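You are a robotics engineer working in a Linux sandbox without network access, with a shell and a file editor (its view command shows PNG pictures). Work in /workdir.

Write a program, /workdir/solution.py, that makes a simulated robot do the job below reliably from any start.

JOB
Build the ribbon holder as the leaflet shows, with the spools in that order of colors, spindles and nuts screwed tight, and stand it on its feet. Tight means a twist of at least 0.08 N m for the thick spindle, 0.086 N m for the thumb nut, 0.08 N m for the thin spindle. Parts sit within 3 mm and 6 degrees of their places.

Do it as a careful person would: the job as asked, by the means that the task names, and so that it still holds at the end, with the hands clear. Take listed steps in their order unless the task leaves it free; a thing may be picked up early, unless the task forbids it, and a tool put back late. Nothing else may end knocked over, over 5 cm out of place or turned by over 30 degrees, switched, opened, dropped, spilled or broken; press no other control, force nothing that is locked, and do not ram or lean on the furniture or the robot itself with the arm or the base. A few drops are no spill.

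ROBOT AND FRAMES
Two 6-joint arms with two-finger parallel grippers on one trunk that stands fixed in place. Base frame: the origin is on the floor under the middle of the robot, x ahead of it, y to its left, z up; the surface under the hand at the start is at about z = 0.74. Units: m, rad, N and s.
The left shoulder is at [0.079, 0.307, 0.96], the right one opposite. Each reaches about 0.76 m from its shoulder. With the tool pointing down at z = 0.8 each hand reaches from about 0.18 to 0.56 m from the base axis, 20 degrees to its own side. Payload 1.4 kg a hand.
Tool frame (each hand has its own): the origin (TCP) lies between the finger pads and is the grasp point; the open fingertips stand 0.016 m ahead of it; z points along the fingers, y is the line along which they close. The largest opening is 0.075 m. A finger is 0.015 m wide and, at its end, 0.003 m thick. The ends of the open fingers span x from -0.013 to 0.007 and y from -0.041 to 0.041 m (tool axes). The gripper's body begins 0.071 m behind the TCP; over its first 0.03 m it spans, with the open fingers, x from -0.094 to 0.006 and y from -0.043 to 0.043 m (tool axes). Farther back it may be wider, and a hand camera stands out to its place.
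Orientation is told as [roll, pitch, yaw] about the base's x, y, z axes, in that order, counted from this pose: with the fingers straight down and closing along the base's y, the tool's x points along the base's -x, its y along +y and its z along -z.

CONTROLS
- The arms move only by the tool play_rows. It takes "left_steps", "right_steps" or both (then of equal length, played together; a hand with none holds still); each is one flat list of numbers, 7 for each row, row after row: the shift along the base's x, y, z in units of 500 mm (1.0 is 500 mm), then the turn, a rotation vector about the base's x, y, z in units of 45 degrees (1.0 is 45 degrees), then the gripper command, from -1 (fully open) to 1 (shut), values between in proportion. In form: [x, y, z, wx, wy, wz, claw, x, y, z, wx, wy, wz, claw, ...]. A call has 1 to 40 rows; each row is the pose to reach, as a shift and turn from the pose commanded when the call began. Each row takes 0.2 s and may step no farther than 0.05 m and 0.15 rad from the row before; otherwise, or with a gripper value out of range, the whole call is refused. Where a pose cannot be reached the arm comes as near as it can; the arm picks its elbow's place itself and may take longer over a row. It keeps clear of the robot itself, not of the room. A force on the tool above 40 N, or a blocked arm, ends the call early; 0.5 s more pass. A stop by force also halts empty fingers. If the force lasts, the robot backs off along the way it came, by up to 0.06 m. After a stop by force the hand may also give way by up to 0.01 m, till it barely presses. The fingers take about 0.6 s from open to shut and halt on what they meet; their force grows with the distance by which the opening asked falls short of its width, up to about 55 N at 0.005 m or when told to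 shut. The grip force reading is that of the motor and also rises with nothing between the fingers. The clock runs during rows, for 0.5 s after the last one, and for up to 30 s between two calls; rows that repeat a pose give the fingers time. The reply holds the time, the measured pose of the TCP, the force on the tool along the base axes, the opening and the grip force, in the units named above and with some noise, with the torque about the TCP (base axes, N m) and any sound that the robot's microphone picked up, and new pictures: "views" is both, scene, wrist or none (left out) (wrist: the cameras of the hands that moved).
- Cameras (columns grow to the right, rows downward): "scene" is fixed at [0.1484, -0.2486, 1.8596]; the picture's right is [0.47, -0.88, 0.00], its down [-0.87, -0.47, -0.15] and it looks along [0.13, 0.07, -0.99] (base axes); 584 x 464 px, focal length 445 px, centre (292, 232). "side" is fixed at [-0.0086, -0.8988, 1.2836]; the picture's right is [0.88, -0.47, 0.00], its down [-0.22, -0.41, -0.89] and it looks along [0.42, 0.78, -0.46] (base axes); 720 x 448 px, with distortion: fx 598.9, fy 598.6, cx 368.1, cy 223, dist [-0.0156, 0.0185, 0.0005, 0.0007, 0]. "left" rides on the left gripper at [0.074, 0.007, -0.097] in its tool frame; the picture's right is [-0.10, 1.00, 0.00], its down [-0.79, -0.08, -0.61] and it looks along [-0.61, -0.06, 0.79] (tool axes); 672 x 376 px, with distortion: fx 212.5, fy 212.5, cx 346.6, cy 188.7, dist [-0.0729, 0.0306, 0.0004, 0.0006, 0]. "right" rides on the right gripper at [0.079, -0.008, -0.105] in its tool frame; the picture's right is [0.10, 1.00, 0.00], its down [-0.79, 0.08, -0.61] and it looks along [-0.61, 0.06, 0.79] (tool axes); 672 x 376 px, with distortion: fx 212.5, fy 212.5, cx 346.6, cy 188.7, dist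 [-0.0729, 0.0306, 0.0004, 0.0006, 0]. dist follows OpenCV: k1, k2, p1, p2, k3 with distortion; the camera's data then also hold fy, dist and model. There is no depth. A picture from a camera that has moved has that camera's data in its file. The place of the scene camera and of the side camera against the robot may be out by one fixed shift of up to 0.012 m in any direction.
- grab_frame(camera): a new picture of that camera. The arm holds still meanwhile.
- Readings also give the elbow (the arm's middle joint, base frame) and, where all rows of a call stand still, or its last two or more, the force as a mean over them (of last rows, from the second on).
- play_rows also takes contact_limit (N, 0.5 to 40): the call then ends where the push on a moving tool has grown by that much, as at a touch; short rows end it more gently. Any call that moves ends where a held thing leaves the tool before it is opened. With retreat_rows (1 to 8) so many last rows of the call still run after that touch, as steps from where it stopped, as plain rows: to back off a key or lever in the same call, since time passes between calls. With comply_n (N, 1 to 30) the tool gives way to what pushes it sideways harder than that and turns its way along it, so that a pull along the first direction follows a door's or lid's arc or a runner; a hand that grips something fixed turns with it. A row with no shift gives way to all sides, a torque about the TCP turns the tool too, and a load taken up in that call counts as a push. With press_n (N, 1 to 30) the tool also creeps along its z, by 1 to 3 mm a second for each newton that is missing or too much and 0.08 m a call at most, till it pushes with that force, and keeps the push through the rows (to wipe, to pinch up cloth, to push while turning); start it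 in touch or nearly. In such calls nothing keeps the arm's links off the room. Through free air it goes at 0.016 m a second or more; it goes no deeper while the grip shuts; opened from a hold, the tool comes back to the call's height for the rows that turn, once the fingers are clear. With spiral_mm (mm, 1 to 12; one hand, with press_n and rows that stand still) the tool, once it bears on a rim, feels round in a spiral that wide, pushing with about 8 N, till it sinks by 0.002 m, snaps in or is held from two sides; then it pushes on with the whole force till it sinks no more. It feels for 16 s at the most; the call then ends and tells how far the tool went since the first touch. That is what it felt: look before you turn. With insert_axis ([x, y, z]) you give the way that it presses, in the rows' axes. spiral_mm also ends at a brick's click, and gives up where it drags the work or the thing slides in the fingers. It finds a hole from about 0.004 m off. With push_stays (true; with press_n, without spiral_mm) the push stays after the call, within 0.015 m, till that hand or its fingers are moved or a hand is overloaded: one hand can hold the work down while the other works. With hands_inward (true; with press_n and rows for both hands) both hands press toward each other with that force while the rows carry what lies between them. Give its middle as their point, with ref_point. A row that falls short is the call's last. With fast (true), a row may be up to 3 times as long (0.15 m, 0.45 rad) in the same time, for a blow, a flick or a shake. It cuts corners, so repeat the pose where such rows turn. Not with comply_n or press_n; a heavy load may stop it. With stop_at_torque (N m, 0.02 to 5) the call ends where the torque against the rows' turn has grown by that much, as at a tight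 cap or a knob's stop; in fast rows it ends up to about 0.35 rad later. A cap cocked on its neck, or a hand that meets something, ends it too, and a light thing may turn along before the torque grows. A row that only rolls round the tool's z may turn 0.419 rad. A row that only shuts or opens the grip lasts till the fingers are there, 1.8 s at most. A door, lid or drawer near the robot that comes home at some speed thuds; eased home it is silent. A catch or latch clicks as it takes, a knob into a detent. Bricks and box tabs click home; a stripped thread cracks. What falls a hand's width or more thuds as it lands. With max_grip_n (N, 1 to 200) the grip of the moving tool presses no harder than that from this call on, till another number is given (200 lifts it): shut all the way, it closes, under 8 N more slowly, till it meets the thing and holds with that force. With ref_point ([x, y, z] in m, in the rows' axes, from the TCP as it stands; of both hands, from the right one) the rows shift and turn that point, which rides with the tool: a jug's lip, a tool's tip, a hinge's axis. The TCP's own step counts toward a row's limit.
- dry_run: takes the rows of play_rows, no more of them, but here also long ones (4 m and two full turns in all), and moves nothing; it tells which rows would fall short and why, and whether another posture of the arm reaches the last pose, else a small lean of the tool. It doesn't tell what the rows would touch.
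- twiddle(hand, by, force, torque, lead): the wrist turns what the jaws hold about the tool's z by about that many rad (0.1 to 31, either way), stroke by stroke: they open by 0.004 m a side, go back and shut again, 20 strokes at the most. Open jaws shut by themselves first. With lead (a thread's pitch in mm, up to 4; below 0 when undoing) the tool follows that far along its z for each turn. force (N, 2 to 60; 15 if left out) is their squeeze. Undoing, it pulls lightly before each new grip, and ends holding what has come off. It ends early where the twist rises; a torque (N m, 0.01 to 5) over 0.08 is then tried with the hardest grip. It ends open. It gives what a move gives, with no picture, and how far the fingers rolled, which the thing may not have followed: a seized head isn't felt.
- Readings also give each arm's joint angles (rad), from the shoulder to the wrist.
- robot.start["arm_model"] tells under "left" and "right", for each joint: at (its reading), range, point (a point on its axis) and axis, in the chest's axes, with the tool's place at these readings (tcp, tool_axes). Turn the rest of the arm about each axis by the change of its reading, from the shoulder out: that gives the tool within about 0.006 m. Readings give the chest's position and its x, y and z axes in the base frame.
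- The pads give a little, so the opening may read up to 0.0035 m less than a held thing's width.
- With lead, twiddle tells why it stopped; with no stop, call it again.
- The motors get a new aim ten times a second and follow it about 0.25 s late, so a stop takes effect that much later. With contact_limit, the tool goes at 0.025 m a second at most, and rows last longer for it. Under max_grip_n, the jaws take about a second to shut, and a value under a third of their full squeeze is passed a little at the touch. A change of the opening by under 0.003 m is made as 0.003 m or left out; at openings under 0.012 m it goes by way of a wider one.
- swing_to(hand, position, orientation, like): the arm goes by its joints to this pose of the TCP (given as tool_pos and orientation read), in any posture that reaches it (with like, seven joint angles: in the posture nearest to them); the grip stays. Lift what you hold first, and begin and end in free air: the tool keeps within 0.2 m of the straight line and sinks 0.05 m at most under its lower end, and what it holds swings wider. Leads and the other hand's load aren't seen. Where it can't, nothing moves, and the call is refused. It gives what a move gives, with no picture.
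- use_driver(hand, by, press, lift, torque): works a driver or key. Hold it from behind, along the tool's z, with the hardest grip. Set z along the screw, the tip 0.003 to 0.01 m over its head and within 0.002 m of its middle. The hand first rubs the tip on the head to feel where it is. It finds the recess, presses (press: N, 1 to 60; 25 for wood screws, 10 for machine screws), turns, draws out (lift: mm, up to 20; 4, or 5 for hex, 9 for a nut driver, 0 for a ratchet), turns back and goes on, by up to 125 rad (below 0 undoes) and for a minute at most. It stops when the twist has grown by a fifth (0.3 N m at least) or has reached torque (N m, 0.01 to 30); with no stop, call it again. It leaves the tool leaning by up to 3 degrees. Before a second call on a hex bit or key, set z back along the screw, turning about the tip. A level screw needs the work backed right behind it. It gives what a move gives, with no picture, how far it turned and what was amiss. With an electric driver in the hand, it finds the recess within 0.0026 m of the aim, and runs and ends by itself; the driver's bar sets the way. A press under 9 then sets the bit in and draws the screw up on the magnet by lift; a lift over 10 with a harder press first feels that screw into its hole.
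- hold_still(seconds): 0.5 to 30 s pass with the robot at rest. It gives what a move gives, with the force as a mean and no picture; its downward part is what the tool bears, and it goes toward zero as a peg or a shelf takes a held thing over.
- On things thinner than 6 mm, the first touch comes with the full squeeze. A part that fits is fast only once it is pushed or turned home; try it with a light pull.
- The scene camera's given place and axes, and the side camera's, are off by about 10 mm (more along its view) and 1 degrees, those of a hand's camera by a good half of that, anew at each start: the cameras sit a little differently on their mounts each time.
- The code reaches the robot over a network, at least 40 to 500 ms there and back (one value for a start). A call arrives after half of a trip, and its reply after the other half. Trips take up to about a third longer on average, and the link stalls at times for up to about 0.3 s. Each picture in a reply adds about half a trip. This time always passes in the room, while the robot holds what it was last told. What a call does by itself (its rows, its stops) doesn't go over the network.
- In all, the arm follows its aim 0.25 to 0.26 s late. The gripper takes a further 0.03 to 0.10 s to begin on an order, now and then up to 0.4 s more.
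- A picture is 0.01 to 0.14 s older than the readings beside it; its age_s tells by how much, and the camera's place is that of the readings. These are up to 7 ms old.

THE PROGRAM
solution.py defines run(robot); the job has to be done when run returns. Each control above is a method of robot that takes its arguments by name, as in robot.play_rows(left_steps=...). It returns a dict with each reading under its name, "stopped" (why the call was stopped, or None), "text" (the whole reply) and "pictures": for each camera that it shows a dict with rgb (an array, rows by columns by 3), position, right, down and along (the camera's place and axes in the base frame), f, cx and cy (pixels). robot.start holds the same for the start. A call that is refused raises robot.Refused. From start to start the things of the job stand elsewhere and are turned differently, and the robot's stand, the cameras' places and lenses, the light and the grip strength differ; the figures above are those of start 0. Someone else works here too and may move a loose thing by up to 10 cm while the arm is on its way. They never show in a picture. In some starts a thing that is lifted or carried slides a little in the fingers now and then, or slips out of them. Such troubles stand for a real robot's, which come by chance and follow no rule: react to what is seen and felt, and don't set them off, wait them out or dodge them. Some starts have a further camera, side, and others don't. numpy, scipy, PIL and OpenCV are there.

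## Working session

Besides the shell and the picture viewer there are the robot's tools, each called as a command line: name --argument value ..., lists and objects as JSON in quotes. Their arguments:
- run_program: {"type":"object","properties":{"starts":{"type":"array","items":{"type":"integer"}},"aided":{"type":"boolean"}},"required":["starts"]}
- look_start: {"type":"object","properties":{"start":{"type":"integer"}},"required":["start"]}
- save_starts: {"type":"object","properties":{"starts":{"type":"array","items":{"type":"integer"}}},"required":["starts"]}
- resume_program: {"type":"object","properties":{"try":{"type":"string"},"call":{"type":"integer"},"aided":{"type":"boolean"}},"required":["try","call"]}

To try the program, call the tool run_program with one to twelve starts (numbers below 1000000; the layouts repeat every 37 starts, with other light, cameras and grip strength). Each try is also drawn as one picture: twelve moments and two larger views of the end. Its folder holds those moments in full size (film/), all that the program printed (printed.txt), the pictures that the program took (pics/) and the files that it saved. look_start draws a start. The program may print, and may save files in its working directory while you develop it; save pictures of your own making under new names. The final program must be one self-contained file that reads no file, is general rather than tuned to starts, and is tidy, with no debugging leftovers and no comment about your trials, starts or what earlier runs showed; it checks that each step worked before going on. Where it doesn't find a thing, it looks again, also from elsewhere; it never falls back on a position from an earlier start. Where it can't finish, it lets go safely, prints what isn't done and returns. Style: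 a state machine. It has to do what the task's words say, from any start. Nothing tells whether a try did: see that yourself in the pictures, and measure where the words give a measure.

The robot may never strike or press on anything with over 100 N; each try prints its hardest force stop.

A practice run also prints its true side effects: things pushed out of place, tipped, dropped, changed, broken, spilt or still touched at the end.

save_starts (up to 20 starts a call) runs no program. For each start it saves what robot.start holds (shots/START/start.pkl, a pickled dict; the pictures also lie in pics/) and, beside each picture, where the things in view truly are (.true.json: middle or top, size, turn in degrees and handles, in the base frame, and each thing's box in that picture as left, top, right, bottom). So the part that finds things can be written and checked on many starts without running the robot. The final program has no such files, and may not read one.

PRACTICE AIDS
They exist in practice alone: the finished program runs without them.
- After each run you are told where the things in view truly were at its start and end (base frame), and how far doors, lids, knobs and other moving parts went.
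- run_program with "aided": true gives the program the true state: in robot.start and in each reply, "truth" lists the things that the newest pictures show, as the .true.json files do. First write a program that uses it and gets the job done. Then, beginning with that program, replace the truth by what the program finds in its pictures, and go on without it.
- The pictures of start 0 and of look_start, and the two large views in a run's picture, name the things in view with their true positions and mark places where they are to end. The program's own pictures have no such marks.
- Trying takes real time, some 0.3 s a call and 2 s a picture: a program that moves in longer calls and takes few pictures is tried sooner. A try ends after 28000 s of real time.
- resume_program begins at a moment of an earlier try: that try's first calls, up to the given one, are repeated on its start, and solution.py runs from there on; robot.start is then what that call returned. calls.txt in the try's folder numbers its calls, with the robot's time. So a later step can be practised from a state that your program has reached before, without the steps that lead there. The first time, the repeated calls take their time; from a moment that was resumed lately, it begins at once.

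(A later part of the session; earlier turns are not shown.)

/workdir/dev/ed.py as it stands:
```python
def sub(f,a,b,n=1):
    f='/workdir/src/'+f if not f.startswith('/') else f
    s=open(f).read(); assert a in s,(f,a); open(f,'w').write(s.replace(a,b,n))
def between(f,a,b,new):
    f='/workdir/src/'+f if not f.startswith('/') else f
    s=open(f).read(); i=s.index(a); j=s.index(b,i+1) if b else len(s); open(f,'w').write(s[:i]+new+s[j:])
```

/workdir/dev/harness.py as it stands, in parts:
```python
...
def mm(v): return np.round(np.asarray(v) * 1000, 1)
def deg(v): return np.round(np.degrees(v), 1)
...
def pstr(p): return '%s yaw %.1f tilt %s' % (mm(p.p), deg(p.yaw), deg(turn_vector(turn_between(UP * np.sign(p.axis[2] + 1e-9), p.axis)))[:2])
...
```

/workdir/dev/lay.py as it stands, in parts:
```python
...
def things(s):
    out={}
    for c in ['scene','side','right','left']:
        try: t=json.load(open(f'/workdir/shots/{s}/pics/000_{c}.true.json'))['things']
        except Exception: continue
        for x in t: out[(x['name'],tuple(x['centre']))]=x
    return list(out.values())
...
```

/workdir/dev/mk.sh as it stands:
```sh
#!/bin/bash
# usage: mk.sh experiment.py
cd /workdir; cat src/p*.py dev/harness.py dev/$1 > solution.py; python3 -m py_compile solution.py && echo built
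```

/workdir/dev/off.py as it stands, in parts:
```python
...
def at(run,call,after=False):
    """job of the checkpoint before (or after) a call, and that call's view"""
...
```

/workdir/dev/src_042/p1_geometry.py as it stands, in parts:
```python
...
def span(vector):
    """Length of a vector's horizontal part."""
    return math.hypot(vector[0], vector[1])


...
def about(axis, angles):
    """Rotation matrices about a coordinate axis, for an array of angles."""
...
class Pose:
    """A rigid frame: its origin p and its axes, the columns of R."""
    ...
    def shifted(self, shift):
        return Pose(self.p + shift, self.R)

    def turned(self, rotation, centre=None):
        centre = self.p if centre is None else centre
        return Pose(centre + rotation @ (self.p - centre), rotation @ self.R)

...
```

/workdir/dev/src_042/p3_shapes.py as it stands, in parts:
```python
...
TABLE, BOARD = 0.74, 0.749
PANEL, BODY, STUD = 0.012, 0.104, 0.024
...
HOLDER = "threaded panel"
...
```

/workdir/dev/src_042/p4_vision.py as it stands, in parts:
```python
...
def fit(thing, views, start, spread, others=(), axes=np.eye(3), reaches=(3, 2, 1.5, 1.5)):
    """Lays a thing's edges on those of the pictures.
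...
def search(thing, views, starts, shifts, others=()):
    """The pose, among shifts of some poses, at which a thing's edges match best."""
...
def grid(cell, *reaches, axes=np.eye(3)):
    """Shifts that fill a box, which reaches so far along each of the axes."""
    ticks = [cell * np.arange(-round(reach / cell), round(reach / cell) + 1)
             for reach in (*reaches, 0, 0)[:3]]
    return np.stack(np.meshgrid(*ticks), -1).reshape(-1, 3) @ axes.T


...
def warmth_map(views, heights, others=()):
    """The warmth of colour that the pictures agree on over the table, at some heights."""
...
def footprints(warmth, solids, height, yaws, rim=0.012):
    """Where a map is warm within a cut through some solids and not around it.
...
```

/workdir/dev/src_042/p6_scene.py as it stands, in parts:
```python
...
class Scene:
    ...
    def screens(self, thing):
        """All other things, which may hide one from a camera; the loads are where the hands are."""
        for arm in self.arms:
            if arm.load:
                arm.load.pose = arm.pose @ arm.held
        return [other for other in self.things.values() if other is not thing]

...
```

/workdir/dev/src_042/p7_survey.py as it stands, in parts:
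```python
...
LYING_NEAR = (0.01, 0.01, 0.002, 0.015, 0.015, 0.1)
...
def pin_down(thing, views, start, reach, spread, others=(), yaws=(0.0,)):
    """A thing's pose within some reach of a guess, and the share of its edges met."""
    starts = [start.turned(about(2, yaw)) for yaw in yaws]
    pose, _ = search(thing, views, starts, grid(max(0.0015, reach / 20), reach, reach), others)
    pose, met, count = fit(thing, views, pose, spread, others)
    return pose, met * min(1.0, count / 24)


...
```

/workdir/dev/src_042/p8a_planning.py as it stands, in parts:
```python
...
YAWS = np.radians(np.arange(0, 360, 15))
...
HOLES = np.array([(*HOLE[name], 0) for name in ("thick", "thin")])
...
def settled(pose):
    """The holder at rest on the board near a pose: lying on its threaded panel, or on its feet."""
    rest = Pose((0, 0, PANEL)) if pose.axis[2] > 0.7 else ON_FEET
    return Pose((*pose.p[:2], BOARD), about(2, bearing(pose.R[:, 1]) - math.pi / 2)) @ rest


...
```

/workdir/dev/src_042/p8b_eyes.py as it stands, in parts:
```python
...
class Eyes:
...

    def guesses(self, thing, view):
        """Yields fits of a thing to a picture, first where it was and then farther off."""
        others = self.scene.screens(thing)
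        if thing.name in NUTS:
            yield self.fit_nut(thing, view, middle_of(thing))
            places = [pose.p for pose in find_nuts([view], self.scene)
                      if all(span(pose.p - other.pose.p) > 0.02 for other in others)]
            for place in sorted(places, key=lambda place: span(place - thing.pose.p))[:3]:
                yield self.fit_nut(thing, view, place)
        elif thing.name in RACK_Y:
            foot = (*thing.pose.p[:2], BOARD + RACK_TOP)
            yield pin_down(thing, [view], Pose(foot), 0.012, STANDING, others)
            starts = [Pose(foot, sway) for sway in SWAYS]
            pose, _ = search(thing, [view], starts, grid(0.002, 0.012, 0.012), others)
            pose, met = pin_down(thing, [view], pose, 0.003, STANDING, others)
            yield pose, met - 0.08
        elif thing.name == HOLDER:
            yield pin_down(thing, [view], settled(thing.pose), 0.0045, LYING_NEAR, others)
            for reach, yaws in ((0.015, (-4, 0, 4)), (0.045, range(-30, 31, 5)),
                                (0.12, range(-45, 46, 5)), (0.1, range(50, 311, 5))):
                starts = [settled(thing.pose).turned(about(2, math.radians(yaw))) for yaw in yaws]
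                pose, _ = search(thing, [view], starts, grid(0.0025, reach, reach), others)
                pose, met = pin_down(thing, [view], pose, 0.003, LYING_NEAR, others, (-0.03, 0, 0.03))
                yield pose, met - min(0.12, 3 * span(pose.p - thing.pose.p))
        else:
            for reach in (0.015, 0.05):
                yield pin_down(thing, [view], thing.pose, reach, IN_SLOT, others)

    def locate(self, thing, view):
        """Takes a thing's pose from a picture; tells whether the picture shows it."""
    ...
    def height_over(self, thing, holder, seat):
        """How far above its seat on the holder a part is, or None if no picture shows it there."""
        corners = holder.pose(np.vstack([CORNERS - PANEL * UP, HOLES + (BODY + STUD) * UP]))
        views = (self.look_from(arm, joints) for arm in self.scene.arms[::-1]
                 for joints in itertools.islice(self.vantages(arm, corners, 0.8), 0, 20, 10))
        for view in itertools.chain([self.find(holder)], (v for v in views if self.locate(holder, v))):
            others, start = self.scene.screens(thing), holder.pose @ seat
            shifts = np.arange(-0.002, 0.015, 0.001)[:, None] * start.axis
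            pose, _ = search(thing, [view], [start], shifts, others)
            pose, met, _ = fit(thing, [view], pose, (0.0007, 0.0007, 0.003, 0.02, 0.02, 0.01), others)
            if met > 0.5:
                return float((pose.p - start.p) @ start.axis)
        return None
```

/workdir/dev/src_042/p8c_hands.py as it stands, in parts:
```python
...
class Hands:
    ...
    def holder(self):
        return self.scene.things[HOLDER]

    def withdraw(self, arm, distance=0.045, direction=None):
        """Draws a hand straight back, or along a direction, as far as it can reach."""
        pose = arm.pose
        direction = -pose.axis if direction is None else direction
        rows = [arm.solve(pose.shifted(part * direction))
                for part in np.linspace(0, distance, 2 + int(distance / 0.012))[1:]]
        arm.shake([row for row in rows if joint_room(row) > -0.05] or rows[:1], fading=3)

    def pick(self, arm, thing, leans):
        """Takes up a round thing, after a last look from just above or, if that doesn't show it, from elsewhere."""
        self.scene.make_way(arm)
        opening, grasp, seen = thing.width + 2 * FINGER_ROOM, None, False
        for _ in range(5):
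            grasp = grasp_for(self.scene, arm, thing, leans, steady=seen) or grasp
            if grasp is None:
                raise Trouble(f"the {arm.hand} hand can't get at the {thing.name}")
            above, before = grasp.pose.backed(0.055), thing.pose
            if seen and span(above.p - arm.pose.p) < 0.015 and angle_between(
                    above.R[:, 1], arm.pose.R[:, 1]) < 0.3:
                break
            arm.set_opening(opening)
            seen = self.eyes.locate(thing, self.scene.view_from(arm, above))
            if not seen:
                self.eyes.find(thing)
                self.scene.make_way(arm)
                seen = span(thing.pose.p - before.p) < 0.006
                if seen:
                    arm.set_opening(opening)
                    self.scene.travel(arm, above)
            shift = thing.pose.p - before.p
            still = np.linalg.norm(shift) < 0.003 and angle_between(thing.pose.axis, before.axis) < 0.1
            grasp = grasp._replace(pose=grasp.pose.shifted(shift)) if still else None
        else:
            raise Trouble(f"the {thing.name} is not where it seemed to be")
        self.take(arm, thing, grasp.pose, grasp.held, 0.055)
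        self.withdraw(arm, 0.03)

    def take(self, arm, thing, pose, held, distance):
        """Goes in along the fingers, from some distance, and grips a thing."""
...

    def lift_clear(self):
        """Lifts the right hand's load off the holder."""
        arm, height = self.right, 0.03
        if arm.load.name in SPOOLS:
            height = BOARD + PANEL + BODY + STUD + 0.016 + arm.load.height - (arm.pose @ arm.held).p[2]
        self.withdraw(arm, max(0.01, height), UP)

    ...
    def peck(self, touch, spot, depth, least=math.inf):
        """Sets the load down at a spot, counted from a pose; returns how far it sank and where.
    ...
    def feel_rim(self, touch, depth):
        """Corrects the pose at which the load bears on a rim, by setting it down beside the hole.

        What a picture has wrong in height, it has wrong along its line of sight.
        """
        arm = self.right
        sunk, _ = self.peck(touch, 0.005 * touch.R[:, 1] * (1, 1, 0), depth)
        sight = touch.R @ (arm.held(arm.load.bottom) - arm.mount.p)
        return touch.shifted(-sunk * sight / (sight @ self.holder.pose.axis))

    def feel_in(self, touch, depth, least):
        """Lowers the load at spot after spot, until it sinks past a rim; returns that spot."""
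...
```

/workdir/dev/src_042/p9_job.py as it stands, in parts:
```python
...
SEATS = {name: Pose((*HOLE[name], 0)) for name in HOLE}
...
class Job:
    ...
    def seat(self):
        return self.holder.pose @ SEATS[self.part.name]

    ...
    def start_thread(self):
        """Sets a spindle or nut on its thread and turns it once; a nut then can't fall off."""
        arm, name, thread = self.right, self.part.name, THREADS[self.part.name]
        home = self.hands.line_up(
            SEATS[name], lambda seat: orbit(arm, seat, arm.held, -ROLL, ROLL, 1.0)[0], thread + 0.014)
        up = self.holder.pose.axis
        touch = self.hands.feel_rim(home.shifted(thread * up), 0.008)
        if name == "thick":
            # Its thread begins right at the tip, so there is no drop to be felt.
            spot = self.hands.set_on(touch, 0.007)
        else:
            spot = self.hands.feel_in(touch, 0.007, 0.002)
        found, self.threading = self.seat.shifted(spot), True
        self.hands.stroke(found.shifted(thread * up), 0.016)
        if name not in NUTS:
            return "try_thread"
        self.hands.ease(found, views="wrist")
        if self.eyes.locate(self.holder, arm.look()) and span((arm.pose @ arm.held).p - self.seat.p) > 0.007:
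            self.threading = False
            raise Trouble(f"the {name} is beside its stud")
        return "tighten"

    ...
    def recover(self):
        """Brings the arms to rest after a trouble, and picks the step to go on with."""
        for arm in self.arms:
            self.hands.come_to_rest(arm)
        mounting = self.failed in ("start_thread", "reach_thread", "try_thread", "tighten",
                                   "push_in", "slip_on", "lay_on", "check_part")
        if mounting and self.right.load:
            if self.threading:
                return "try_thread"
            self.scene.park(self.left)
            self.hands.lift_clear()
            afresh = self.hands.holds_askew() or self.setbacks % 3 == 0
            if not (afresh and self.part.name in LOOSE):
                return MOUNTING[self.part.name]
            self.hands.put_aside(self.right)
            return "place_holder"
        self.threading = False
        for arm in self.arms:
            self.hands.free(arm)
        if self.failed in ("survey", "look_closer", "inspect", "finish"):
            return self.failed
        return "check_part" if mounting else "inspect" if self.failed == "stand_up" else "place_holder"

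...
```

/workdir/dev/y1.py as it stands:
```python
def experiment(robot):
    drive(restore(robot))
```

```bash
cd /workdir; sed -n '/^def find_flat_panel/,/^def find_board/p' src/p4_vision.py src/p7_survey.py; sed -n '/^def pin_down/,/^def [a-z_]*(/p' src/p4_vision.py src/p7_survey.py; sed -n '/^def fit(/,/^def search/p' src/p4_vision.py; sed -n '/^def find_nuts/,/^def [a-z_]*(/p' src/p4_vision.py src/p7_survey.py; grep -n "def warmth" -A16 src/p4_vision.py | head -40
```

```text
def find_flat_panel(panel, views):
    warmth = warmth_map(views, [BOARD + PANEL]).clip(0, 0.6)
    best = (0.0, None)
    for guess, _ in itertools.islice(footprints(
            warmth, panel.solids, -PANEL / 2, np.radians(np.arange(0, 360, 6))), 3):
        guess = guess.shifted((BOARD + PANEL) * UP)
        near = nearest_views(views, panel, guess, 3)
        for half_turn in (0, math.pi):
            pose, met = pin_down(panel, near, guess.turned(about(2, half_turn)), 0.012, LYING)
            best = max(best, (met, pose), key=lambda pair: pair[0])
    return best[1] if best[0] > 0.4 else None


def racked_things(board):
    """The parts that stand in the racks, for some pose of the board."""
    return [make_panel("plain panel", board @ RACKED)] + [
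        make_rod(name, board @ Pose((RACK_X, y, RACK_TOP))) for name, y in RACK_Y.items()]


def racks_shown(views, board):
    """How well some pictures bear out the parts in the racks, for some pose of the board."""
    things, shares = racked_things(board), []
    for thing in things:
        pose, met = pin_down(thing, nearest_views(views, thing, thing.pose, 3), thing.pose, 0.008,
                             STANDING if thing.name in RACK_Y else IN_SLOT, set(things) - {thing})
        shares.append(met - 20 * span(pose.p - thing.pose.p))
    return np.mean(shares)


def find_board(views, panel):
def pin_down(thing, views, start, reach, spread, others=(), yaws=(0.0,)):
    """A thing's pose within some reach of a guess, and the share of its edges met."""
    starts = [start.turned(about(2, yaw)) for yaw in yaws]
    pose, _ = search(thing, views, starts, grid(max(0.0015, reach / 20), reach, reach), others)
    pose, met, count = fit(thing, views, pose, spread, others)
    return pose, met * min(1.0, count / 24)


def find_flat_panel(panel, views):
def fit(thing, views, start, spread, others=(), axes=np.eye(3), reaches=(3, 2, 1.5, 1.5)):
    """Lays a thing's edges on those of the pictures.

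    `spread` is how far its pose may be from `start`: three shifts and three
    turns in `axes`. Returns the pose, the share of its visible edges that
    were met, and their number.
    """
    step, spread = np.zeros(6), np.array(spread, float) + 1e-7
    for reach in reaches:
        pose = nudged(start, step, axes)
        slopes, offsets, weights = [np.zeros((0, 6))], [], []
        for view in views:
            points, normals, signed = view.outline(thing, pose, others)
            if not len(points):
                continue
            pixels = view.project(points)
            offset, strength = view.edge_offsets(pixels, normals, signed, reach)
            moves = [np.broadcast_to(axis, points.shape) for axis in axes.T]
            moves += [np.cross(axis, points - pose.p) for axis in axes.T]
            moved = view.project(points + 1e-5 * np.array(moves))
            slopes.append(((moved - pixels) * normals).sum(2).T / 1e-5)
            offsets += list(offset)
            weights += list(strength ** 2 / (strength ** 2 + 6.0 ** 2))
        if len(offsets) < 12:
            return start, 0.0, len(offsets)
        slopes, offsets, weights = np.vstack(slopes), np.array(offsets), np.array(weights)
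        change = np.zeros(6)
        for scale in (1.5, 0.8, 0.4, 0.25, 0.25):
            trust = weights / (1 + ((offsets - slopes @ change) / (scale * reach)) ** 2)
            change = np.linalg.solve(
                slopes.T @ (slopes * trust[:, None]) + np.diag(spread ** -2),
                slopes.T @ (trust * offsets) - step / spread ** 2)
        step = step + change
    met = (np.abs(offsets - slopes @ change) < 0.8) & (weights > 0.4)
    return nudged(start, step, axes), float(met.mean()), len(met)


def search(thing, views, starts, shifts, others=()):
def find_nuts(views, scene):
    """Poses of what looks like a thumb nut and is nothing else that is known."""
    known = [thing for thing in scene.standing() if thing.name not in NUTS]
    warmth = warmth_map(views, [BOARD + 0.011], known).clip(0.5, 1.3)
    found = []
    for pose, contrast in footprints(warmth, [Cylinder(0.012, -1e-3, 1e-3)], 0, [0.0], 0.009):
        pose = pose.shifted((BOARD + NUT_HEIGHT) * UP)
        on_table = (np.abs(scene.board.pose.inverse()(pose.p)[:2]) < BOARD_HALF + (0.04, 0.1)).all()
        apart = all(solid.distance(thing.pose.inverse()(pose.p - 0.008 * UP)) > 0.008
                    for thing in known for solid in thing.solids)
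        if contrast > 0.2 and on_table and apart:
            found.append(pose)
    return found


def mark_spools(view):
98:    def warmth(self, others=()):
99-        """Per pixel, how much more red than blue there is; NaN where the table is hidden."""
100-        image = np.log(self.smooth() + 8)
101-        warmth = image[..., 0] - image[..., 2]
102-        hidden = np.pad(np.zeros(np.array(warmth.shape) - 2, np.uint8), 1, constant_values=1)
103-        screens = [(thing.pose, solid) for thing in others for solid in thing.all_solids]
104-        for pose, solid in self.hand_solids() + screens:
105-            corners = pose(solid.corners)
106-            if ((corners - self.camera.p) @ self.camera.axis).max() > 0:
107-                hull = cv2.convexHull(self.project(corners).round().astype(np.int32))
108-                cv2.fillConvexPoly(hidden, hull, 1)
109-        hidden = cv2.dilate(hidden, np.ones((7, 7), np.uint8)) > 0
110-        return np.where(hidden, np.nan, warmth - np.percentile(warmth[~hidden], 35))
111-
112-    def edge_offsets(self, pixels, normals, signed, reach):
113-        """How far along its normal the edge nearest each pixel lies, and how strong it is."""
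114-        steps = np.arange(-round(2 * reach) - 2, round(2 * reach) + 3) / 2
--
281:def warmth_map(views, heights, others=()):
282-    """The warmth of colour that the pictures agree on over the table, at some heights."""
283-    layers = []
284-    for view in views:
285-        warmth = view.warmth(others)
286-        for height in heights:
287-            points = np.dstack([MAP, np.full(MAP.shape[:2], height)])
288-            near = np.linalg.norm(points - view.camera.p, axis=2) < 0.6
289-            layers.append(np.where(near, sample(warmth, view.project(points)), np.nan))
290-    layers = np.sort(layers, axis=0)
291-    counts = np.isfinite(layers).sum(0)
292-    return np.nan_to_num(np.take_along_axis(layers, (0.4 * counts).astype(int)[None], 0)[0])
293-
294-
295-def footprints(warmth, solids, height, yaws, rim=0.012):
296-    """Where a map is warm within a cut through some solids and not around it.
297-
```

```bash
cd /workdir/dev; cat ed.py; cat > e1.py <<'E'
from ed import *
sub('p8c_hands.py','''        """Corrects the pose at which the load bears on a rim, by setting it down beside the hole.

        What a picture has wrong in height, it has wrong along its line of sight.
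        """
        arm = self.right
        sunk, _ = self.peck(touch, 0.005 * touch.R[:, 1] * (1, 1, 0), depth)
''','''        """Corrects the pose at which the load bears on a rim, by setting it down beside the hole.

        Where it sinks far it may have met the hole, so the other side is tried too.
        What a picture has wrong in height, it has wrong along its line of sight.
        """
        arm, beside = self.right, 0.005 * touch.R[:, 1] * (1, 1, 0)
        sunk, _ = self.peck(touch, beside, depth, 0.003)
        if sunk > 0.003:
            sunk = min(sunk, self.peck(touch, -beside, depth)[0])
''')
sub('p9_job.py','''        up = self.holder.pose.axis
        touch = self.hands.feel_rim(home.shifted(thread * up), 0.008)
''','''        up, self.threading = self.holder.pose.axis, True
        touch = self.hands.feel_rim(home.shifted(thread * up), 0.008)
''')
sub('p9_job.py','''        found, self.threading = self.seat.shifted(spot), True
''','''        found = self.seat.shifted(spot)
''')
sub('p8b_eyes.py','''            pose, _ = search(thing, [view], [start], shifts, others)
            pose, met, _ = fit(thing, [view], pose, (0.0007, 0.0007, 0.003, 0.02, 0.02, 0.01), others)
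''','''            guesses = search(thing, [view], [start], shifts, others)[0], start
            pose, met, _ = max((fit(thing, [view], guess, ON_SEAT, others) for guess in guesses),
                               key=lambda fitted: fitted[1])
''')
sub('p8c_hands.py','''        self.take(arm, thing, grasp.pose, grasp.held, 0.055)
        self.withdraw(arm, 0.03)

    def take(''','''        on_spindle = min(map(span, self.holder.pose(HOLES) - thing.pose.p)) < 0.012
        self.take(arm, thing, grasp.pose, grasp.held, 0.055)
        if on_spindle:
            self.lift_clear(arm)
        else:
            self.withdraw(arm, 0.03)

    def take(''')
sub('p8c_hands.py','''    def lift_clear(self):
        """Lifts the right hand's load off the holder."""
        arm, height = self.right, 0.03
''','''    def lift_clear(self, arm):
        """Lifts an arm's load off the holder."""
        height = 0.03
''')
sub('p9_job.py','self.hands.lift_clear()','self.hands.lift_clear(self.right)')
E
python3 e1.py; grep -n "^IN_HAND\|^LYING\|^STANDING\|^IN_SLOT\|^HOLES\|^CORNERS" -B2 ../src/*.py | cut -c1-190; cd ../runs; grep -h "locate . threaded panel True" 03[789]*/notes.txt 04*/notes.txt | sed 's/TRUE.*//' | awk '{print $NF}' | cut -d/ -f2 | sort -n | awk '{a[NR]=$1} END {print NR; for(i=1;i<=40;i++) printf "%s ",a[i]; print ""; print a[int(NR*0.01)],a[int(NR*0.05)],a[int(NR*0.5)]}'
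```

```text
def sub(f,a,b,n=1):
    f='/workdir/src/'+f if not f.startswith('/') else f
    s=open(f).read(); assert a in s,(f,a); open(f,'w').write(s.replace(a,b,n))
def between(f,a,b,new):
    f='/workdir/src/'+f if not f.startswith('/') else f
    s=open(f).read(); i=s.index(a); j=s.index(b,i+1) if b else len(s); open(f,'w').write(s[:i]+new+s[j:])
../src/p7_survey.py-12-MIRROR = {"right": np.ones(6), "left": np.array([-1, 1, 1, 1, -1, -1])}
../src/p7_survey.py-13-# How far a pose may be off, in three shifts and three turns.
../src/p7_survey.py:14:LYING = (0.01, 0.01, 0.001, 0.005, 0.005, 0.1)
../src/p7_survey.py:15:LYING_NEAR = (0.01, 0.01, 0.002, 0.015, 0.015, 0.1)
../src/p7_survey.py:16:STANDING = (0.01, 0.01, 0.0004, 0.02, 0.02, 0.0)
../src/p7_survey.py:17:IN_SLOT = (0.01, 0.01, 0.002, 0.01, 0.05, 0.05)
../src/p7_survey.py:18:IN_HAND = (0.002, 0.001, 0.002, 0.015, 0.03, 0.02)
--
../src/p8a_planning.py-143-                 in zip(panel_outline(), np.roll(panel_outline(), -1, axis=0))]
../src/p8a_planning.py-144-                + [[(x, y, -0.005) for x, y in panel_outline()]])
../src/p8a_planning.py:145:CORNERS = np.array([(x, y * side, 0) for x, y in ((-0.045, 0.088), (0.04, 0.07)) for side in (-1, 1)])
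../src/p8a_planning.py:146:HOLES = np.array([(*HOLE[name], 0) for name in ("thick", "thin")])
4720
18 25 28 32 32 32 34 34 34 34 34 34 34 34 34 34 34 34 35 35 36 37 37 38 38 39 39 39 39 40 40 41 41 42 42 42 43 43 43 44 
47 84 182
```

```bash
cd /workdir/dev; cat > e1.py <<'E'
from ed import *
sub('p7_survey.py','''IN_HAND = (0.002, 0.001, 0.002, 0.015, 0.03, 0.02)
''','''IN_HAND = (0.002, 0.001, 0.002, 0.015, 0.03, 0.02)
ON_SEAT = (0.0007, 0.0007, 0.003, 0.02, 0.02, 0.01)
''')
sub('p7_survey.py','''def pin_down(thing, views, start, reach, spread, others=(), yaws=(0.0,)):
    """A thing's pose within some reach of a guess, and the share of its edges met."""
''','''def pin_down(thing, views, start, reach, spread, others=(), yaws=(0.0,), enough=24):
    """A thing's pose within some reach of a guess, and the share met of its edges, if `enough` are in view."""
''')
sub('p7_survey.py','min(1.0, count / 24)','min(1.0, count / enough)')
sub('p8b_eyes.py','''                pose, met = pin_down(thing, [view], pose, 0.003, LYING_NEAR, others, (-0.03, 0, 0.03))
                yield pose, met - min(0.12, 3 * span(pose.p - thing.pose.p))
''','''                yield self.fit_holder(thing, view, pose)
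            warmth = warmth_map([view], [BOARD + PANEL], others).clip(0, 0.6)
            for guess, _ in itertools.islice(footprints(warmth, thing.solids[:1], -PANEL / 2, YAWS), 2):
                starts = [Pose((*guess.p[:2], BOARD + PANEL), about(2, yaw)) for yaw in np.radians(range(0, 360, 5))]
                yield self.fit_holder(thing, view, search(thing, [view], starts, grid(0.0025, 0.035, 0.035), others)[0])
''')
sub('p8b_eyes.py','''    def guesses(self, thing, view):''','''    def fit_holder(self, holder, view, guess):
        """Fits the lying holder; the farther from where it was, the more of it has to show."""
        moved = span(guess.p - holder.pose.p)
        pose, met = pin_down(holder, [view], guess, 0.003, LYING_NEAR, self.scene.screens(holder),
                             (-0.03, 0, 0.03), 24 + min(76, 2000 * moved))
        return pose, met - min(0.12, 3 * moved)

    def guesses(self, thing, view):''')
E
python3 e1.py; grep -n "^YAWS" ../src/*.py; cat > a.py <<'E'
from off import *
run='042_start227'
for call in (434,438,440,442,445,447,450,453,462,465,467,469,471,473,476,478,484,516):
    job,v=at(run,call)
    h=job.holder; t=time.time()
    if call>460: pass
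    job.things['pink'].pose=Pose((0.367,-0.1695,0.781))
    G=[(mm(p.p)[:2],round(float(deg(p.yaw))),round(m,2)) for p,m in job.eyes.guesses(h,v)]
    print(call,v.arm.hand[0],'cam',mm(v.camera.p),'%.1fs'%(time.time()-t),G[-4:],flush=True)
E
timeout 500 python3 a.py
```

```text
../src/p8a_planning.py:6:YAWS = np.radians(np.arange(0, 360, 15))
434 r cam [ 381.1    3.8 1035.3] 11.4s [(array([246.2, 120.5]), -13, -0.02), (array([383.9, -81.9]), 49, -0.0), (array([ 298.9, -121. ]), 68, 0.13), (array([ 325.5, -153.3]), -141, 0.26)]
438 l cam [ 294.7   -8.4 1039.1] 10.8s [(array([217.5,  94.7]), -56, 0.02), (array([275.4, -78.1]), 92, -0.04), (array([173.2, 275.7]), 0, 0.11), (array([708.5, -50.5]), 84, 0.25)]
440 l cam [ 388.9  193.3 1098. ] 11.2s [(array([227.1, -98.2]), -47, -0.01), (array([251.4, -71.1]), -131, 0.16), (array([ 333.4, -135.5]), -112, 0.62), (array([ 333.4, -135.5]), -112, 0.62)]
442 l cam [ 179.8  112.5 1093.5] 10.8s [(array([281.6,  -1.3]), -1, 0.13), (array([310. , -66.6]), 172, 0.15), (array([ 333.4, -136.3]), -112, 0.56), (array([ 333.4, -136.4]), -112, 0.55)]
445 r cam [ 166.2 -102.7 1084. ] 11.0s [(array([305. , 101.8]), -36, -0.12), (array([421.3, -41.5]), -90, -0.12), (array([ 333.4, -136.4]), -113, 0.56), (array([ 333.4, -136.4]), -113, 0.57)]
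447 r cam [ 376.1 -189.6 1090.9] 11.1s [(array([252.3, 124. ]), 34, -0.12), (array([265.9,  98.2]), -132, -0.12), (array([ 335., -137.]), -112, 0.4), (array([ 335. , -137.1]), -112, 0.4)]
450 l cam [ 175.8  221.6 1102.6] 13.5s [(array([279.7, -41.1]), -1, 0.26), (array([298.9, -28.3]), 62, 0.13), (array([ 278.2, -164.4]), -1, 0.24), (array([ 299.8, -168.7]), -180, 0.25)]
453 r cam [ 167.5 -207.9 1093.2] 13.5s [(array([342.7,   1. ]), -23, 0.13), (array([344.3,  -2.3]), 158, 0.12), (array([ 332.4, -136.1]), -113, 0.59), (array([ 332.4, -136.1]), -113, 0.6)]
462 r cam [331.7 -12.8 990.2] 12.9s [(array([278.4,  74. ]), 12, -0.03), (array([305. , 118.7]), 62, -0.06), (array([139.1, 279.8]), 1, 0.05), (array([701.9, 167.5]), -98, 0.11)]
465 l cam [ 357.7   54.  1041. ] 12.3s [(array([297.4, 167.2]), -40, -0.03), (array([293.7, 153.1]), 63, -0.03), (array([136.4, 412.1]), -179, 0.16), (array([143.1, 426.9]), -111, 0.14)]
467 l cam [ 388.8  194.2 1099.2] 12.5s [(array([503.5, -29. ]), -21, -0.09), (array([475. ,  -3.5]), -170, -0.06), (array([ 332.5, -136.4]), -112, 0.62), (array([ 332.5, -136.4]), -112, 0.64)]
469 l cam [ 406.4  145.3 1050.3] 5.1s [(array([512.6, 175.7]), -59, -0.03), (array([329.7, 187.6]), 159, 0.04), (array([138.1, 460.2]), 1, 0.14), (array([ 93.4, 509.5]), -100, 0.18)]
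471 l cam [ 179.7  113.  1092.4] 12.6s [(array([489. ,  80.9]), -45, 0.08), (array([464. ,  46.1]), -82, 0.07), (array([ 332.8, -137.1]), -112, 0.59), (array([ 332.8, -137.1]), -112, 0.58)]
473 l cam [ 174.9  221.6 1102.8] 11.3s [(array([281.3,  31.5]), -1, 0.29), (array([316. ,  -6.3]), 98, 0.16), (array([ 298.6, -168.8]), 178, 0.26), (array([ 298.8, -168.5]), 178, 0.25)]
476 r cam [ 376.8 -190.3 1089.5] 11.5s [(array([312.6, 181.8]), 6, -0.04), (array([497.3, 142.2]), 165, -0.03), (array([ 335. , -136.6]), -112, 0.41), (array([ 335. , -136.6]), -112, 0.41)]
478 r cam [ 166.7 -104.1 1082.7] 12.2s [(array([475.6,  -6.8]), -22, -0.12), (array([295.8, 186. ]), 92, -0.1), (array([ 332.6, -136. ]), -112, 0.58), (array([ 332.6, -136. ]), -112, 0.57)]
484 r cam [ 167.1 -208.8 1092.7] 8.7s [(array([416.1, 138. ]), -26, 0.34), (array([316.1,  55.1]), -102, -0.0), (array([ 332.3, -137. ]), -113, 0.61), (array([ 332.4, -137. ]), -113, 0.61)]
516 r cam [ 167.3 -209.7 1093.1] 8.6s [(array([416.7, 138.8]), -26, 0.34), (array([318.5, 105.3]), 95, 0.08), (array([ 332.4, -136. ]), -113, 0.63), (array([ 332.5, -136. ]), -113, 0.63)]
```

```bash
cd /workdir/dev; cat > e1.py <<'E'
from ed import *
between('p8b_eyes.py','        elif thing.name == HOLDER:\n            yield pin_down','        else:\n            for reach in (0.015, 0.05)','''        elif thing.name == HOLDER:
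            last = settled(thing.pose)
            yield pin_down(thing, [view], last, 0.0045, LYING_NEAR, others)
            for reach, yaws in ((0.015, (-4, 0, 4)), (0.045, range(-30, 31, 5)),
                                (0.12, range(-45, 46, 5)), (0.1, range(50, 311, 5))):
                yield self.fit_holder(thing, view, last, reach, yaws)
            warmth = warmth_map([view], [BOARD + PANEL], others).clip(0, 0.6)
            for patch, _ in itertools.islice(footprints(warmth, thing.solids[:1], -PANEL / 2, YAWS), 2):
                yield self.fit_holder(thing, view, last.shifted((patch.p - last.p) * (1, 1, 0)),
                                      0.035, range(0, 360, 5))
''')
between('p8b_eyes.py','    def fit_holder(','    def guesses(','''    def fit_holder(self, holder, view, guess, reach, degrees):
        """Seeks the holder within some reach and turns of a guess.

        The farther that is from where it was last seen, the more of it has to show.
        """
        others = self.scene.screens(holder)
        starts = [guess.turned(about(2, yaw)) for yaw in np.radians(degrees)]
        pose, _ = search(holder, [view], starts, grid(0.0025, reach, reach), others)
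        enough = min(100, 24 + 2000 * span(pose.p - holder.pose.p))
        pose, met = pin_down(holder, [view], pose, 0.003, LYING_NEAR, others, (-0.03, 0, 0.03), enough)
        return pose, met - min(0.12, 3 * span(pose.p - holder.pose.p))

''')
E
python3 e1.py; grep -n "def settled" -A10 ../src/*.py | cut -c1-170; cat > a.py <<'E'
from off import *
import re
run='042_start227'
for call in (440,453):
    job,v=at(run,call); h=job.holder
    print(call,job.eyes.locate(h,v),pstr(h.pose),flush=True)
# regression: heights and far holder fits
for run in ('042_start227','042_start228','042_start251','042_start233'):
    out=[]
    for l in open(f'/workdir/runs/{run}/notes.txt'):
        m=re.match(r'\s+\[(\d+)\] height (.*?) (-?[\d.]+|None) ',l)
        if not m: continue
        call,name=int(m[1]),m[2]
        job,v=at(run,call); h=job.holder
        job.eyes.locate(h,v); job.eyes.find=lambda t:v; job.eyes.vantages=lambda *a:iter(())
        g=job.eyes.height_over(job.things[name],h,SEATS[name])
        out.append('%s %s>%s'%(name,m[3],None if g is None else mm(g)))
    print(run,' | '.join(out),flush=True)
E
(timeout 400 python3 a.py > /tmp/a.txt 2>&1 &); timeout 400 python3 dry.py 5 2>&1 | tail -8; sleep 5; cat /tmp/a.txt
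```

```text
../src/p8a_planning.py:213:def settled(pose):
../src/p8a_planning.py-214-    """The holder at rest on the board near a pose: lying on its threaded panel, or on its feet."""
../src/p8a_planning.py-215-    rest = Pose((0, 0, PANEL)) if pose.axis[2] > 0.7 else ON_FEET
../src/p8a_planning.py-216-    return Pose((*pose.p[:2], BOARD), about(2, bearing(pose.R[:, 1]) - math.pi / 2)) @ rest
../src/p8a_planning.py-217-
../src/p8a_planning.py-218-
../src/p8a_planning.py-219-def plan_standing(scene, arm):
../src/p8a_planning.py-220-    """The tool pose, not far off, that stands the holder in an arm's hand on its feet."""
../src/p8a_planning.py-221-    feet = [(-0.045, y, z) for y in (-0.088, 0.088) for z in (-PANEL, BODY + PANEL)]
../src/p8a_planning.py-222-    options = []
../src/p8a_planning.py-223-    for place, yaw in itertools.product(scene.board.pose(grid(0.02, *BOARD_HALF)), YAWS):
5 t 1395 calls 559 pics 82 cpu 129 room -0.02 body 0.024 R drag-thr(0.32,-0.07) RLLLLLL r-lead(0.41,0.11,-82)  r-lead(0.32,-0.04,-116) L r-lead(0.45,0.05,-90)  
440 True [ 333.3 -135.5  760.9] yaw -112.0 tilt [-0.4  0.4]
453 True [ 332.4 -136.1  759.3] yaw -112.7 tilt [0.1 0.5]
042_start227 thick -1.5>-1.5 | thin -1.0>-1.0 | rail 3.6>3.6 | pink 7.9>-0.3 | pink 10.3>0.7
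Traceback (most recent call last):
  File "/workdir/dev/a.py", line 16, in <module>
    g=job.eyes.height_over(job.things[name],h,SEATS[name])
                           ~~~~~~~~~~^^^^^^
KeyError: 'nut'
```

```bash
cd /workdir/runs; sed -n '/NEXT check_part \[.pink/,/NEXT take_part \[.orange/p' 042_start228/notes.txt | cut -c1-170 | head -60; echo; grep -n "TROUBLE" -B14 -A3 042_start233/notes.txt | cut -c1-170
```

```text
=== call 349 time 1058.2 cpu 206 NEXT check_part ['pink']
  [352] locate r threaded panel True [340.8 -88.  760.6] yaw 24.7 tilt [0.2 0.6] 0.82/354 
  [352] height pink 7.4 0.63/51
!!! [352] TROUBLE check_part ['pink'] the pink is not home
=== call 352 time 1063.4 cpu 206 NEXT place_holder ['pink']
=== call 352 time 1063.4 cpu 206 NEXT take_part ['pink']
  [355] locate r pink True [330.7 -46.  777.8] yaw 0.0 tilt [0. 0.]  
  [358] grip r pink t 1081.4 [328.5 -46.8 783.9] yaw -29.9 tilt [-11.3 -19.3] roll -92.3 aim-p [ 0.7  0.5 -0.2] open 48.6 F [-1.4 -1.5 -0.6] Mz 0.0
!!! [359] TROUBLE take_part ['pink'] there is no clear way for the right arm
=== call 359 time 1083.7 cpu 211 NEXT recover ['pink']
  [362] let go t 1089.7 [325.6 -45.5 784.5] yaw -29.8 tilt [-10.9 -19. ] roll -92.1 aim-p [ 2.8 -1.4 -0.6] open 67.8 F [-0.9 -0.3 -0.9] Mz 0.0
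=== call 363 time 1091.9 cpu 212 NEXT place_holder ['pink']
=== call 363 time 1091.9 cpu 212 NEXT take_part ['pink']
  [372] locate r pink True [327.2 -46.7 778.6] yaw 0.0 tilt [0. 0.]  
  [376] grip r pink t 1109.6 [325.6 -45.9 784.6] yaw -29.9 tilt [-11.1 -19.1] roll -91.9 aim-p [ 0.7 -0.5 -0.2] open 48.6 F [-0.8  1.  -0.2] Mz 0.0
!!! [377] TROUBLE take_part ['pink'] there is no clear way for the right arm
=== call 377 time 1111.7 cpu 217 NEXT recover ['pink']
  [380] let go t 1117.8 [322.3 -45.7 784.5] yaw -29.6 tilt [-11.  -18.9] roll -91.8 aim-p [ 3.3 -0.3  0.1] open 67.8 F [-1.8 -1.3 -0.1] Mz 0.01
=== call 381 time 1120.1 cpu 217 NEXT place_holder ['pink']
=== call 381 time 1120.1 cpu 217 NEXT take_part ['pink']
  [393] locate r pink False [324.3 -45.6 778.6] yaw 150.4 tilt [0.4 0.4]  
  [396] locate r pink True [323.  -46.1 778.2] yaw 0.0 tilt [0. 0.]  
  [401] grip r pink t 1147.3 [321.7 -45.4 784.8] yaw -45.0 tilt [-15.7 -15.6] roll -75.7 aim-p [ 0.5 -0.4 -0.5] open 48.6 F [ 0.4 -0.2 -0.8] Mz -0.04
  [406] let go t 1163.1 [ 373.8 -257.6  776. ] yaw 74.6 tilt [20.9 -5. ] roll 92.5 aim-p [ 2.  -2.   0.5] open 67.8 F [-0.4  0.5 -0.4] Mz 0.0
  [410] locate r pink True [ 373.4 -256.9  769. ] yaw 0.0 tilt [0. 0.]  
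  [412] grip r pink t 1178.4 [ 373.  -254.8  772.7] yaw 90.1 tilt [-0.2  0.2] roll 88.3 aim-p [ 0.2  0.4 -1. ] open 48.6 F [-1.2  0.5 -0.1] Mz -0.02
=== call 413 time 1181.0 cpu 226 NEXT slip_on ['pink']
  [416] gauge pink [-0.7  0.   2.5] axis [ 0.037  -0.0025 -0.9993] 1.00/64 0.62/64 0.41/63
  [416] locate r threaded panel True [309.6 -53.8 761.5] yaw 37.8 tilt [0.2 0.5] 0.10/255 0.14/242 0.88/296 
  [418] gauge pink [-2.6  0.   7. ] axis [ 0.0187 -0.0029 -0.9998] 0.56/64 0.75/64
  [418] locate r threaded panel True [311.  -55.  761.4] yaw 37.3 tilt [0.2 0.5] 0.78/249 0.78/249 
  [419] settled [-0.4  0.6  0.1] [-0.3  0.1  0.2]
  [421] peck [-0.5 -0.5] sunk 12.1 landed [-0.8  0.1] drift [-0.1 -0.2]
  [423] let go t 1215.8 [295.  -21.2 835.3] yaw -52.8 tilt [-0.5 -0.1] roll -72.6 aim-p [0.4 0.6 1.5] open 61.4 F [-0.3  0.4 -0.6] Mz -0.02
=== call 424 time 1218.8 cpu 230 NEXT check_part ['pink']
  [427] locate r threaded panel True [310.1 -54.7 761.1] yaw 38.1 tilt [0.4 0.8] 0.74/345 0.74/345 
  [427] height pink 0.4 0.90/52
=== call 427 time 1223.9 cpu 230 NEXT place_holder ['orange']
=== call 427 time 1223.9 cpu 230 NEXT take_part ['orange']

274-   [482] SAYS ['taken']
275-  [482] watch [465.8  29.9 896.6] yaw -90.1 tilt [ 1.1 -1.2] off [-0.7  0.3  0.9] 0.81/121 
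276-  [484] sink -0.4 [0.8 0.6 0.4]
277-   [485] SAYS ['taken']
278-  [485] watch [466.8  29.2 900.1] yaw -90.1 tilt [ 0.6 -0.1] off [-1.   1.1 -0.1] 0.84/121 
279-  [487] sink 1.0 [ 0.9  1.  -1. ]
280-   [488] SAYS ['taken']
281-  [488] watch [468.2  28.7 899. ] yaw -89.9 tilt [ 0.8 -0.1] off [-0.8  0.4  0.2] 0.83/120 
282-  [490] sink 0.6 [ 1.8  0.8 -0.6]
283-   [491] SAYS ['taken']
284-  [491] watch [469.8  29.8 899.2] yaw -89.9 tilt [ 0.7 -0.4] off [-0.1 -0.3 -0. ] 0.83/119 
285-  [493] sink 0.1 [ 0.5 -0.1 -0.1]
286-   [494] SAYS ['taken']
287-  [494] watch [467.7  29.3 899.8] yaw -89.7 tilt [ 0.8 -0. ] off [ 0.  -0.5  0.1] 0.81/120 
288:!!! [494] TROUBLE lay_on ['plain panel'] the plain panel didn't go over the studs
289-=== call 494 time 1393.2 cpu 154 NEXT recover ['plain panel']
290-=== call 497 time 1403.2 cpu 155 NEXT lay_on ['plain panel']
291-  [501] locate l threaded panel True [466.   30.9 760.2] yaw -90.2 tilt [0.2 0.8] 0.79/278 0.79/278 
```

```bash
cd /workdir/dev; sed -i "s/height (.\*?) (-?\[\\\\d.\]+|None) /height (nut .|plain panel|\\\\w+) (-?[\\\\d.]+|None) /; s/for run in ('042_start227',/for run in (/" a.py; grep -n "re.match" a.py; timeout 300 python3 a.py 2>&1 | tail -3
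```

```text
11:        m=re.match(r'\s+\[(\d+)\] height (nut .|plain panel|\w+) (-?[\d.]+|None) ',l)
042_start228 thick -1.5>0.3 | thin 1.5>-0.6 | rail -0.1>-0.1 | pink 7.4>0.7 | pink 0.4>-2.5 | orange -1.6>-1.6 | teal 0.7>0.7 | blue -0.1>-0.1 | purple -2.0>-2.0 | red -2.4>-2.4 | yellow 0.5>0.5 | green -1.1>-1.1 | plain panel 1.4>1.4 | nut 1 2.8>2.8 | nut 2 -0.2>-0.3
042_start251 thick -2.7>0.6 | thin 1.0>1.0 | rail 0.7>0.7 | pink 4.4>-0.5 | orange -1.5>-1.5 | teal -0.5>-0.5 | blue -1.5>-1.5 | purple -0.1>-0.1 | red -1.6>-1.6 | yellow -0.3>-0.3 | green -0.7>-0.7 | plain panel -0.4>-0.4 | nut 1 2.2>2.2 | nut 2 0.4>0.4
042_start233 thick -1.2>0.9 | thin 0.8>0.8 | rail -0.1>-0.7 | pink 0.2>-1.7 | orange 0.1>0.1 | teal -0.7>-0.4 | blue -1.1>-1.1 | purple -1.0>-1.0 | red -2.0>-2.0 | yellow -1.5>-1.5 | green -1.3>-1.3 | plain panel 0.2>0.2 | nut 1 0.2>0.2 | nut 2 0.1>0.1
```

```bash
cd /workdir/runs; sed -n '/NEXT gather/,/NEXT take_part/p' 042_start251/notes.txt | cut -c1-170 | head -50; echo ......; grep -n "TROUBLE.*red\|TROUBLE.*left arm" -B6 -A3 042_start228/notes.txt | cut -c1-170; echo .....;  grep -n "TROUBLE" -B5 -A6 042_start222/notes.txt 042_start223/notes.txt | cut -d: -f2- | cut -c1-190 | sed 's/^042_start...\/notes.txt-//'
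```

```text
=== call 100 time 365.9 cpu 115 NEXT gather ['thick']
  [103] locate r red True [650.   -3.3 778. ] yaw 0.0 tilt [0. 0.]  
!!! [106] TROUBLE gather ['thick'] the fingers missed the red
=== call 106 time 385.3 cpu 117 NEXT recover ['thick']
=== call 108 time 388.5 cpu 117 NEXT place_holder ['thick']
=== call 108 time 388.5 cpu 117 NEXT gather ['thick']
  [111] locate r red True [646.1  -6.7 779.6] yaw 0.0 tilt [0. 0.]  
!!! [114] TROUBLE gather ['thick'] the fingers missed the red
=== call 114 time 404.3 cpu 118 NEXT recover ['thick']
=== call 116 time 407.5 cpu 118 NEXT place_holder ['thick']
=== call 116 time 407.5 cpu 118 NEXT gather ['thick']
  [119] locate r red True [651.7  -7.3 779.4] yaw 0.0 tilt [0. 0.]  
  [122] grip r red t 423.1 [644.8 -10.8 775.8] yaw -149.9 tilt [ 25.8 -44.4] roll -4.4 aim-p [-0.6 -0.7  0.6] open 52.9 F [-0.2  0.4  0.5] Mz 0.02
  [126] let go t 431.5 [420.3  20.2 784.1] yaw -149.3 tilt [ 25.4 -44.2] roll 7.3 aim-p [ 3.9  1.4 -4.7] open 73.7 F [-2.  -1.7 -0.4] Mz 0.03
  [129] locate r nut 1 True [ 423.4 -331.1  763.3] yaw 5.3 tilt [-0.  0.] 0.89/64 0.89/64 0.92/59 
=== call 133 time 450.0 cpu 130 NEXT take_part ['thick']
......
268-  [530] height purple -2.0 1.00/59
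269-=== call 530 time 1509.7 cpu 250 NEXT place_holder ['red']
270-=== call 530 time 1509.7 cpu 250 NEXT take_part ['red']
271-  [534] locate l red True [518.6 162.6 779.6] yaw 0.0 tilt [0. 0.]  
272-  [536] grip l red t 1529.9 [518.7 160.2 779.8] yaw -90.0 tilt [-0.1 -0. ] roll -103.2 aim-p [-0.2 -0.4 -1.3] open 55.4 F [-1.5  0.4 -0.1] Mz 0.0
273-   [538] SAYS ['stopped in row 5 (left hand): the held thing left the tool; the commanded pose is now the measured one']
274:!!! [538] TROUBLE take_part ['red'] the left arm was stopped: stopped in row 5 (left hand): the held thing left the tool; the commanded pose is now the measured one
275-=== call 538 time 1535.8 cpu 253 NEXT recover ['red']
276-=== call 538 time 1535.8 cpu 253 NEXT place_holder ['red']
277-=== call 538 time 1535.8 cpu 253 NEXT take_part ['red']
278-  [542] locate r red True [453.6 131.2 780.8] yaw 0.0 tilt [0. 0.]  
279:!!! [542] TROUBLE take_part ['red'] the right hand can't get at the red
280-=== call 542 time 1549.3 cpu 256 NEXT recover ['red']
281-=== call 542 time 1549.3 cpu 256 NEXT place_holder ['red']
282-=== call 542 time 1549.3 cpu 256 NEXT take_part ['red']
.....
148-  [282] locate r threaded panel True [ 409.2 -160.3  759.4] yaw -7.8 tilt [0.1 0.9] 0.86/286 
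149-  [282] height rail -0.5 0.94/80
150-=== call 282 time 812.9 cpu 109 NEXT place_holder ['pink']
151-=== call 282 time 812.9 cpu 109 NEXT take_part ['pink']
152-  [285] locate r pink True [535.2 -81.8 769. ] yaw 0.0 tilt [0. 0.]  
153:!!! [288] TROUBLE take_part ['pink'] the fingers missed the pink
154-=== call 288 time 832.5 cpu 110 NEXT recover ['pink']
155-=== call 289 time 834.7 cpu 110 NEXT place_holder ['pink']
156-=== call 289 time 834.7 cpu 110 NEXT take_part ['pink']
157-  [292] locate r pink True [552. -81. 769.] yaw 0.0 tilt [0. 0.]  
158-  [295] locate r pink True [550.1 -84.5 769. ] yaw 0.0 tilt [0. 0.]  
159-  [298] grip r pink t 859.6 [548.  -89.3 773.6] yaw -119.9 tilt [13.1 -7.7] roll -32.5 aim-p [-0.3  0.1 -0.9] open 48.1 F [-4.6 -2.5  0.2] Mz 0.03
--
14-=== call 98 time 339.4 cpu 83 NEXT gather ['thick']
15-  [102] locate l green True [594.2  49.5 781. ] yaw 0.0 tilt [0. 0.]  
16-  [105] grip l green t 362.2 [586.2  53.9 776. ] yaw 150.0 tilt [-25.6 -44.5] roll 4.2 aim-p [0.1 0.2 1.1] open 54.0 F [0.6 0.4 0.9] Mz -0.01
17-  [109] let go t 371.5 [508.5 -49.6 790.4] yaw 89.5 tilt [-52.7  -0.1] roll 48.8 aim-p [ -3.5   0.7 -12.5] open 74.0 F [-2.6  1.4  0.2] Mz -0.01
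18-  [114] locate r nut 2 True [ 658.3 -145.1  762. ] yaw 26.9 tilt [-0.1  0.1] 0.98/64 0.90/60 
19:!!! [117] TROUBLE gather ['thick'] the fingers missed the nut 2
20-=== call 117 time 398.0 cpu 89 NEXT recover ['thick']
21-=== call 118 time 400.3 cpu 89 NEXT place_holder ['thick']
22-=== call 118 time 400.3 cpu 89 NEXT gather ['thick']
23-  [121] locate r nut 2 True [ 609.1 -132.6  763.2] yaw 0.5 tilt [-0.   0.1] 0.32/69 0.40/65 0.93/59 
24-  [124] locate r nut 2 True [ 609.4 -133.3  762.8] yaw 23.2 tilt [-0.1  0.1] 0.93/60 
25-  [127] grip r nut 2 t 422.9 [ 599.9 -133.8  767.2] yaw -171.5 tilt [  5.7 -42.2] roll 3.9 aim-p [ 0.6 -0.7  0.9] open 26.7 F [-1.  -0.3  1.3] Mz 0.04
```

```bash
cd /workdir/dev && ./mk.sh y1.py && cp -r /workdir/src /workdir/dev/src_043 && diff -r src_042 src_043 | grep -c '^[<>]'; python3 -m pyflakes ../solution.py 2>/dev/null | head
```

```text
built
61
```

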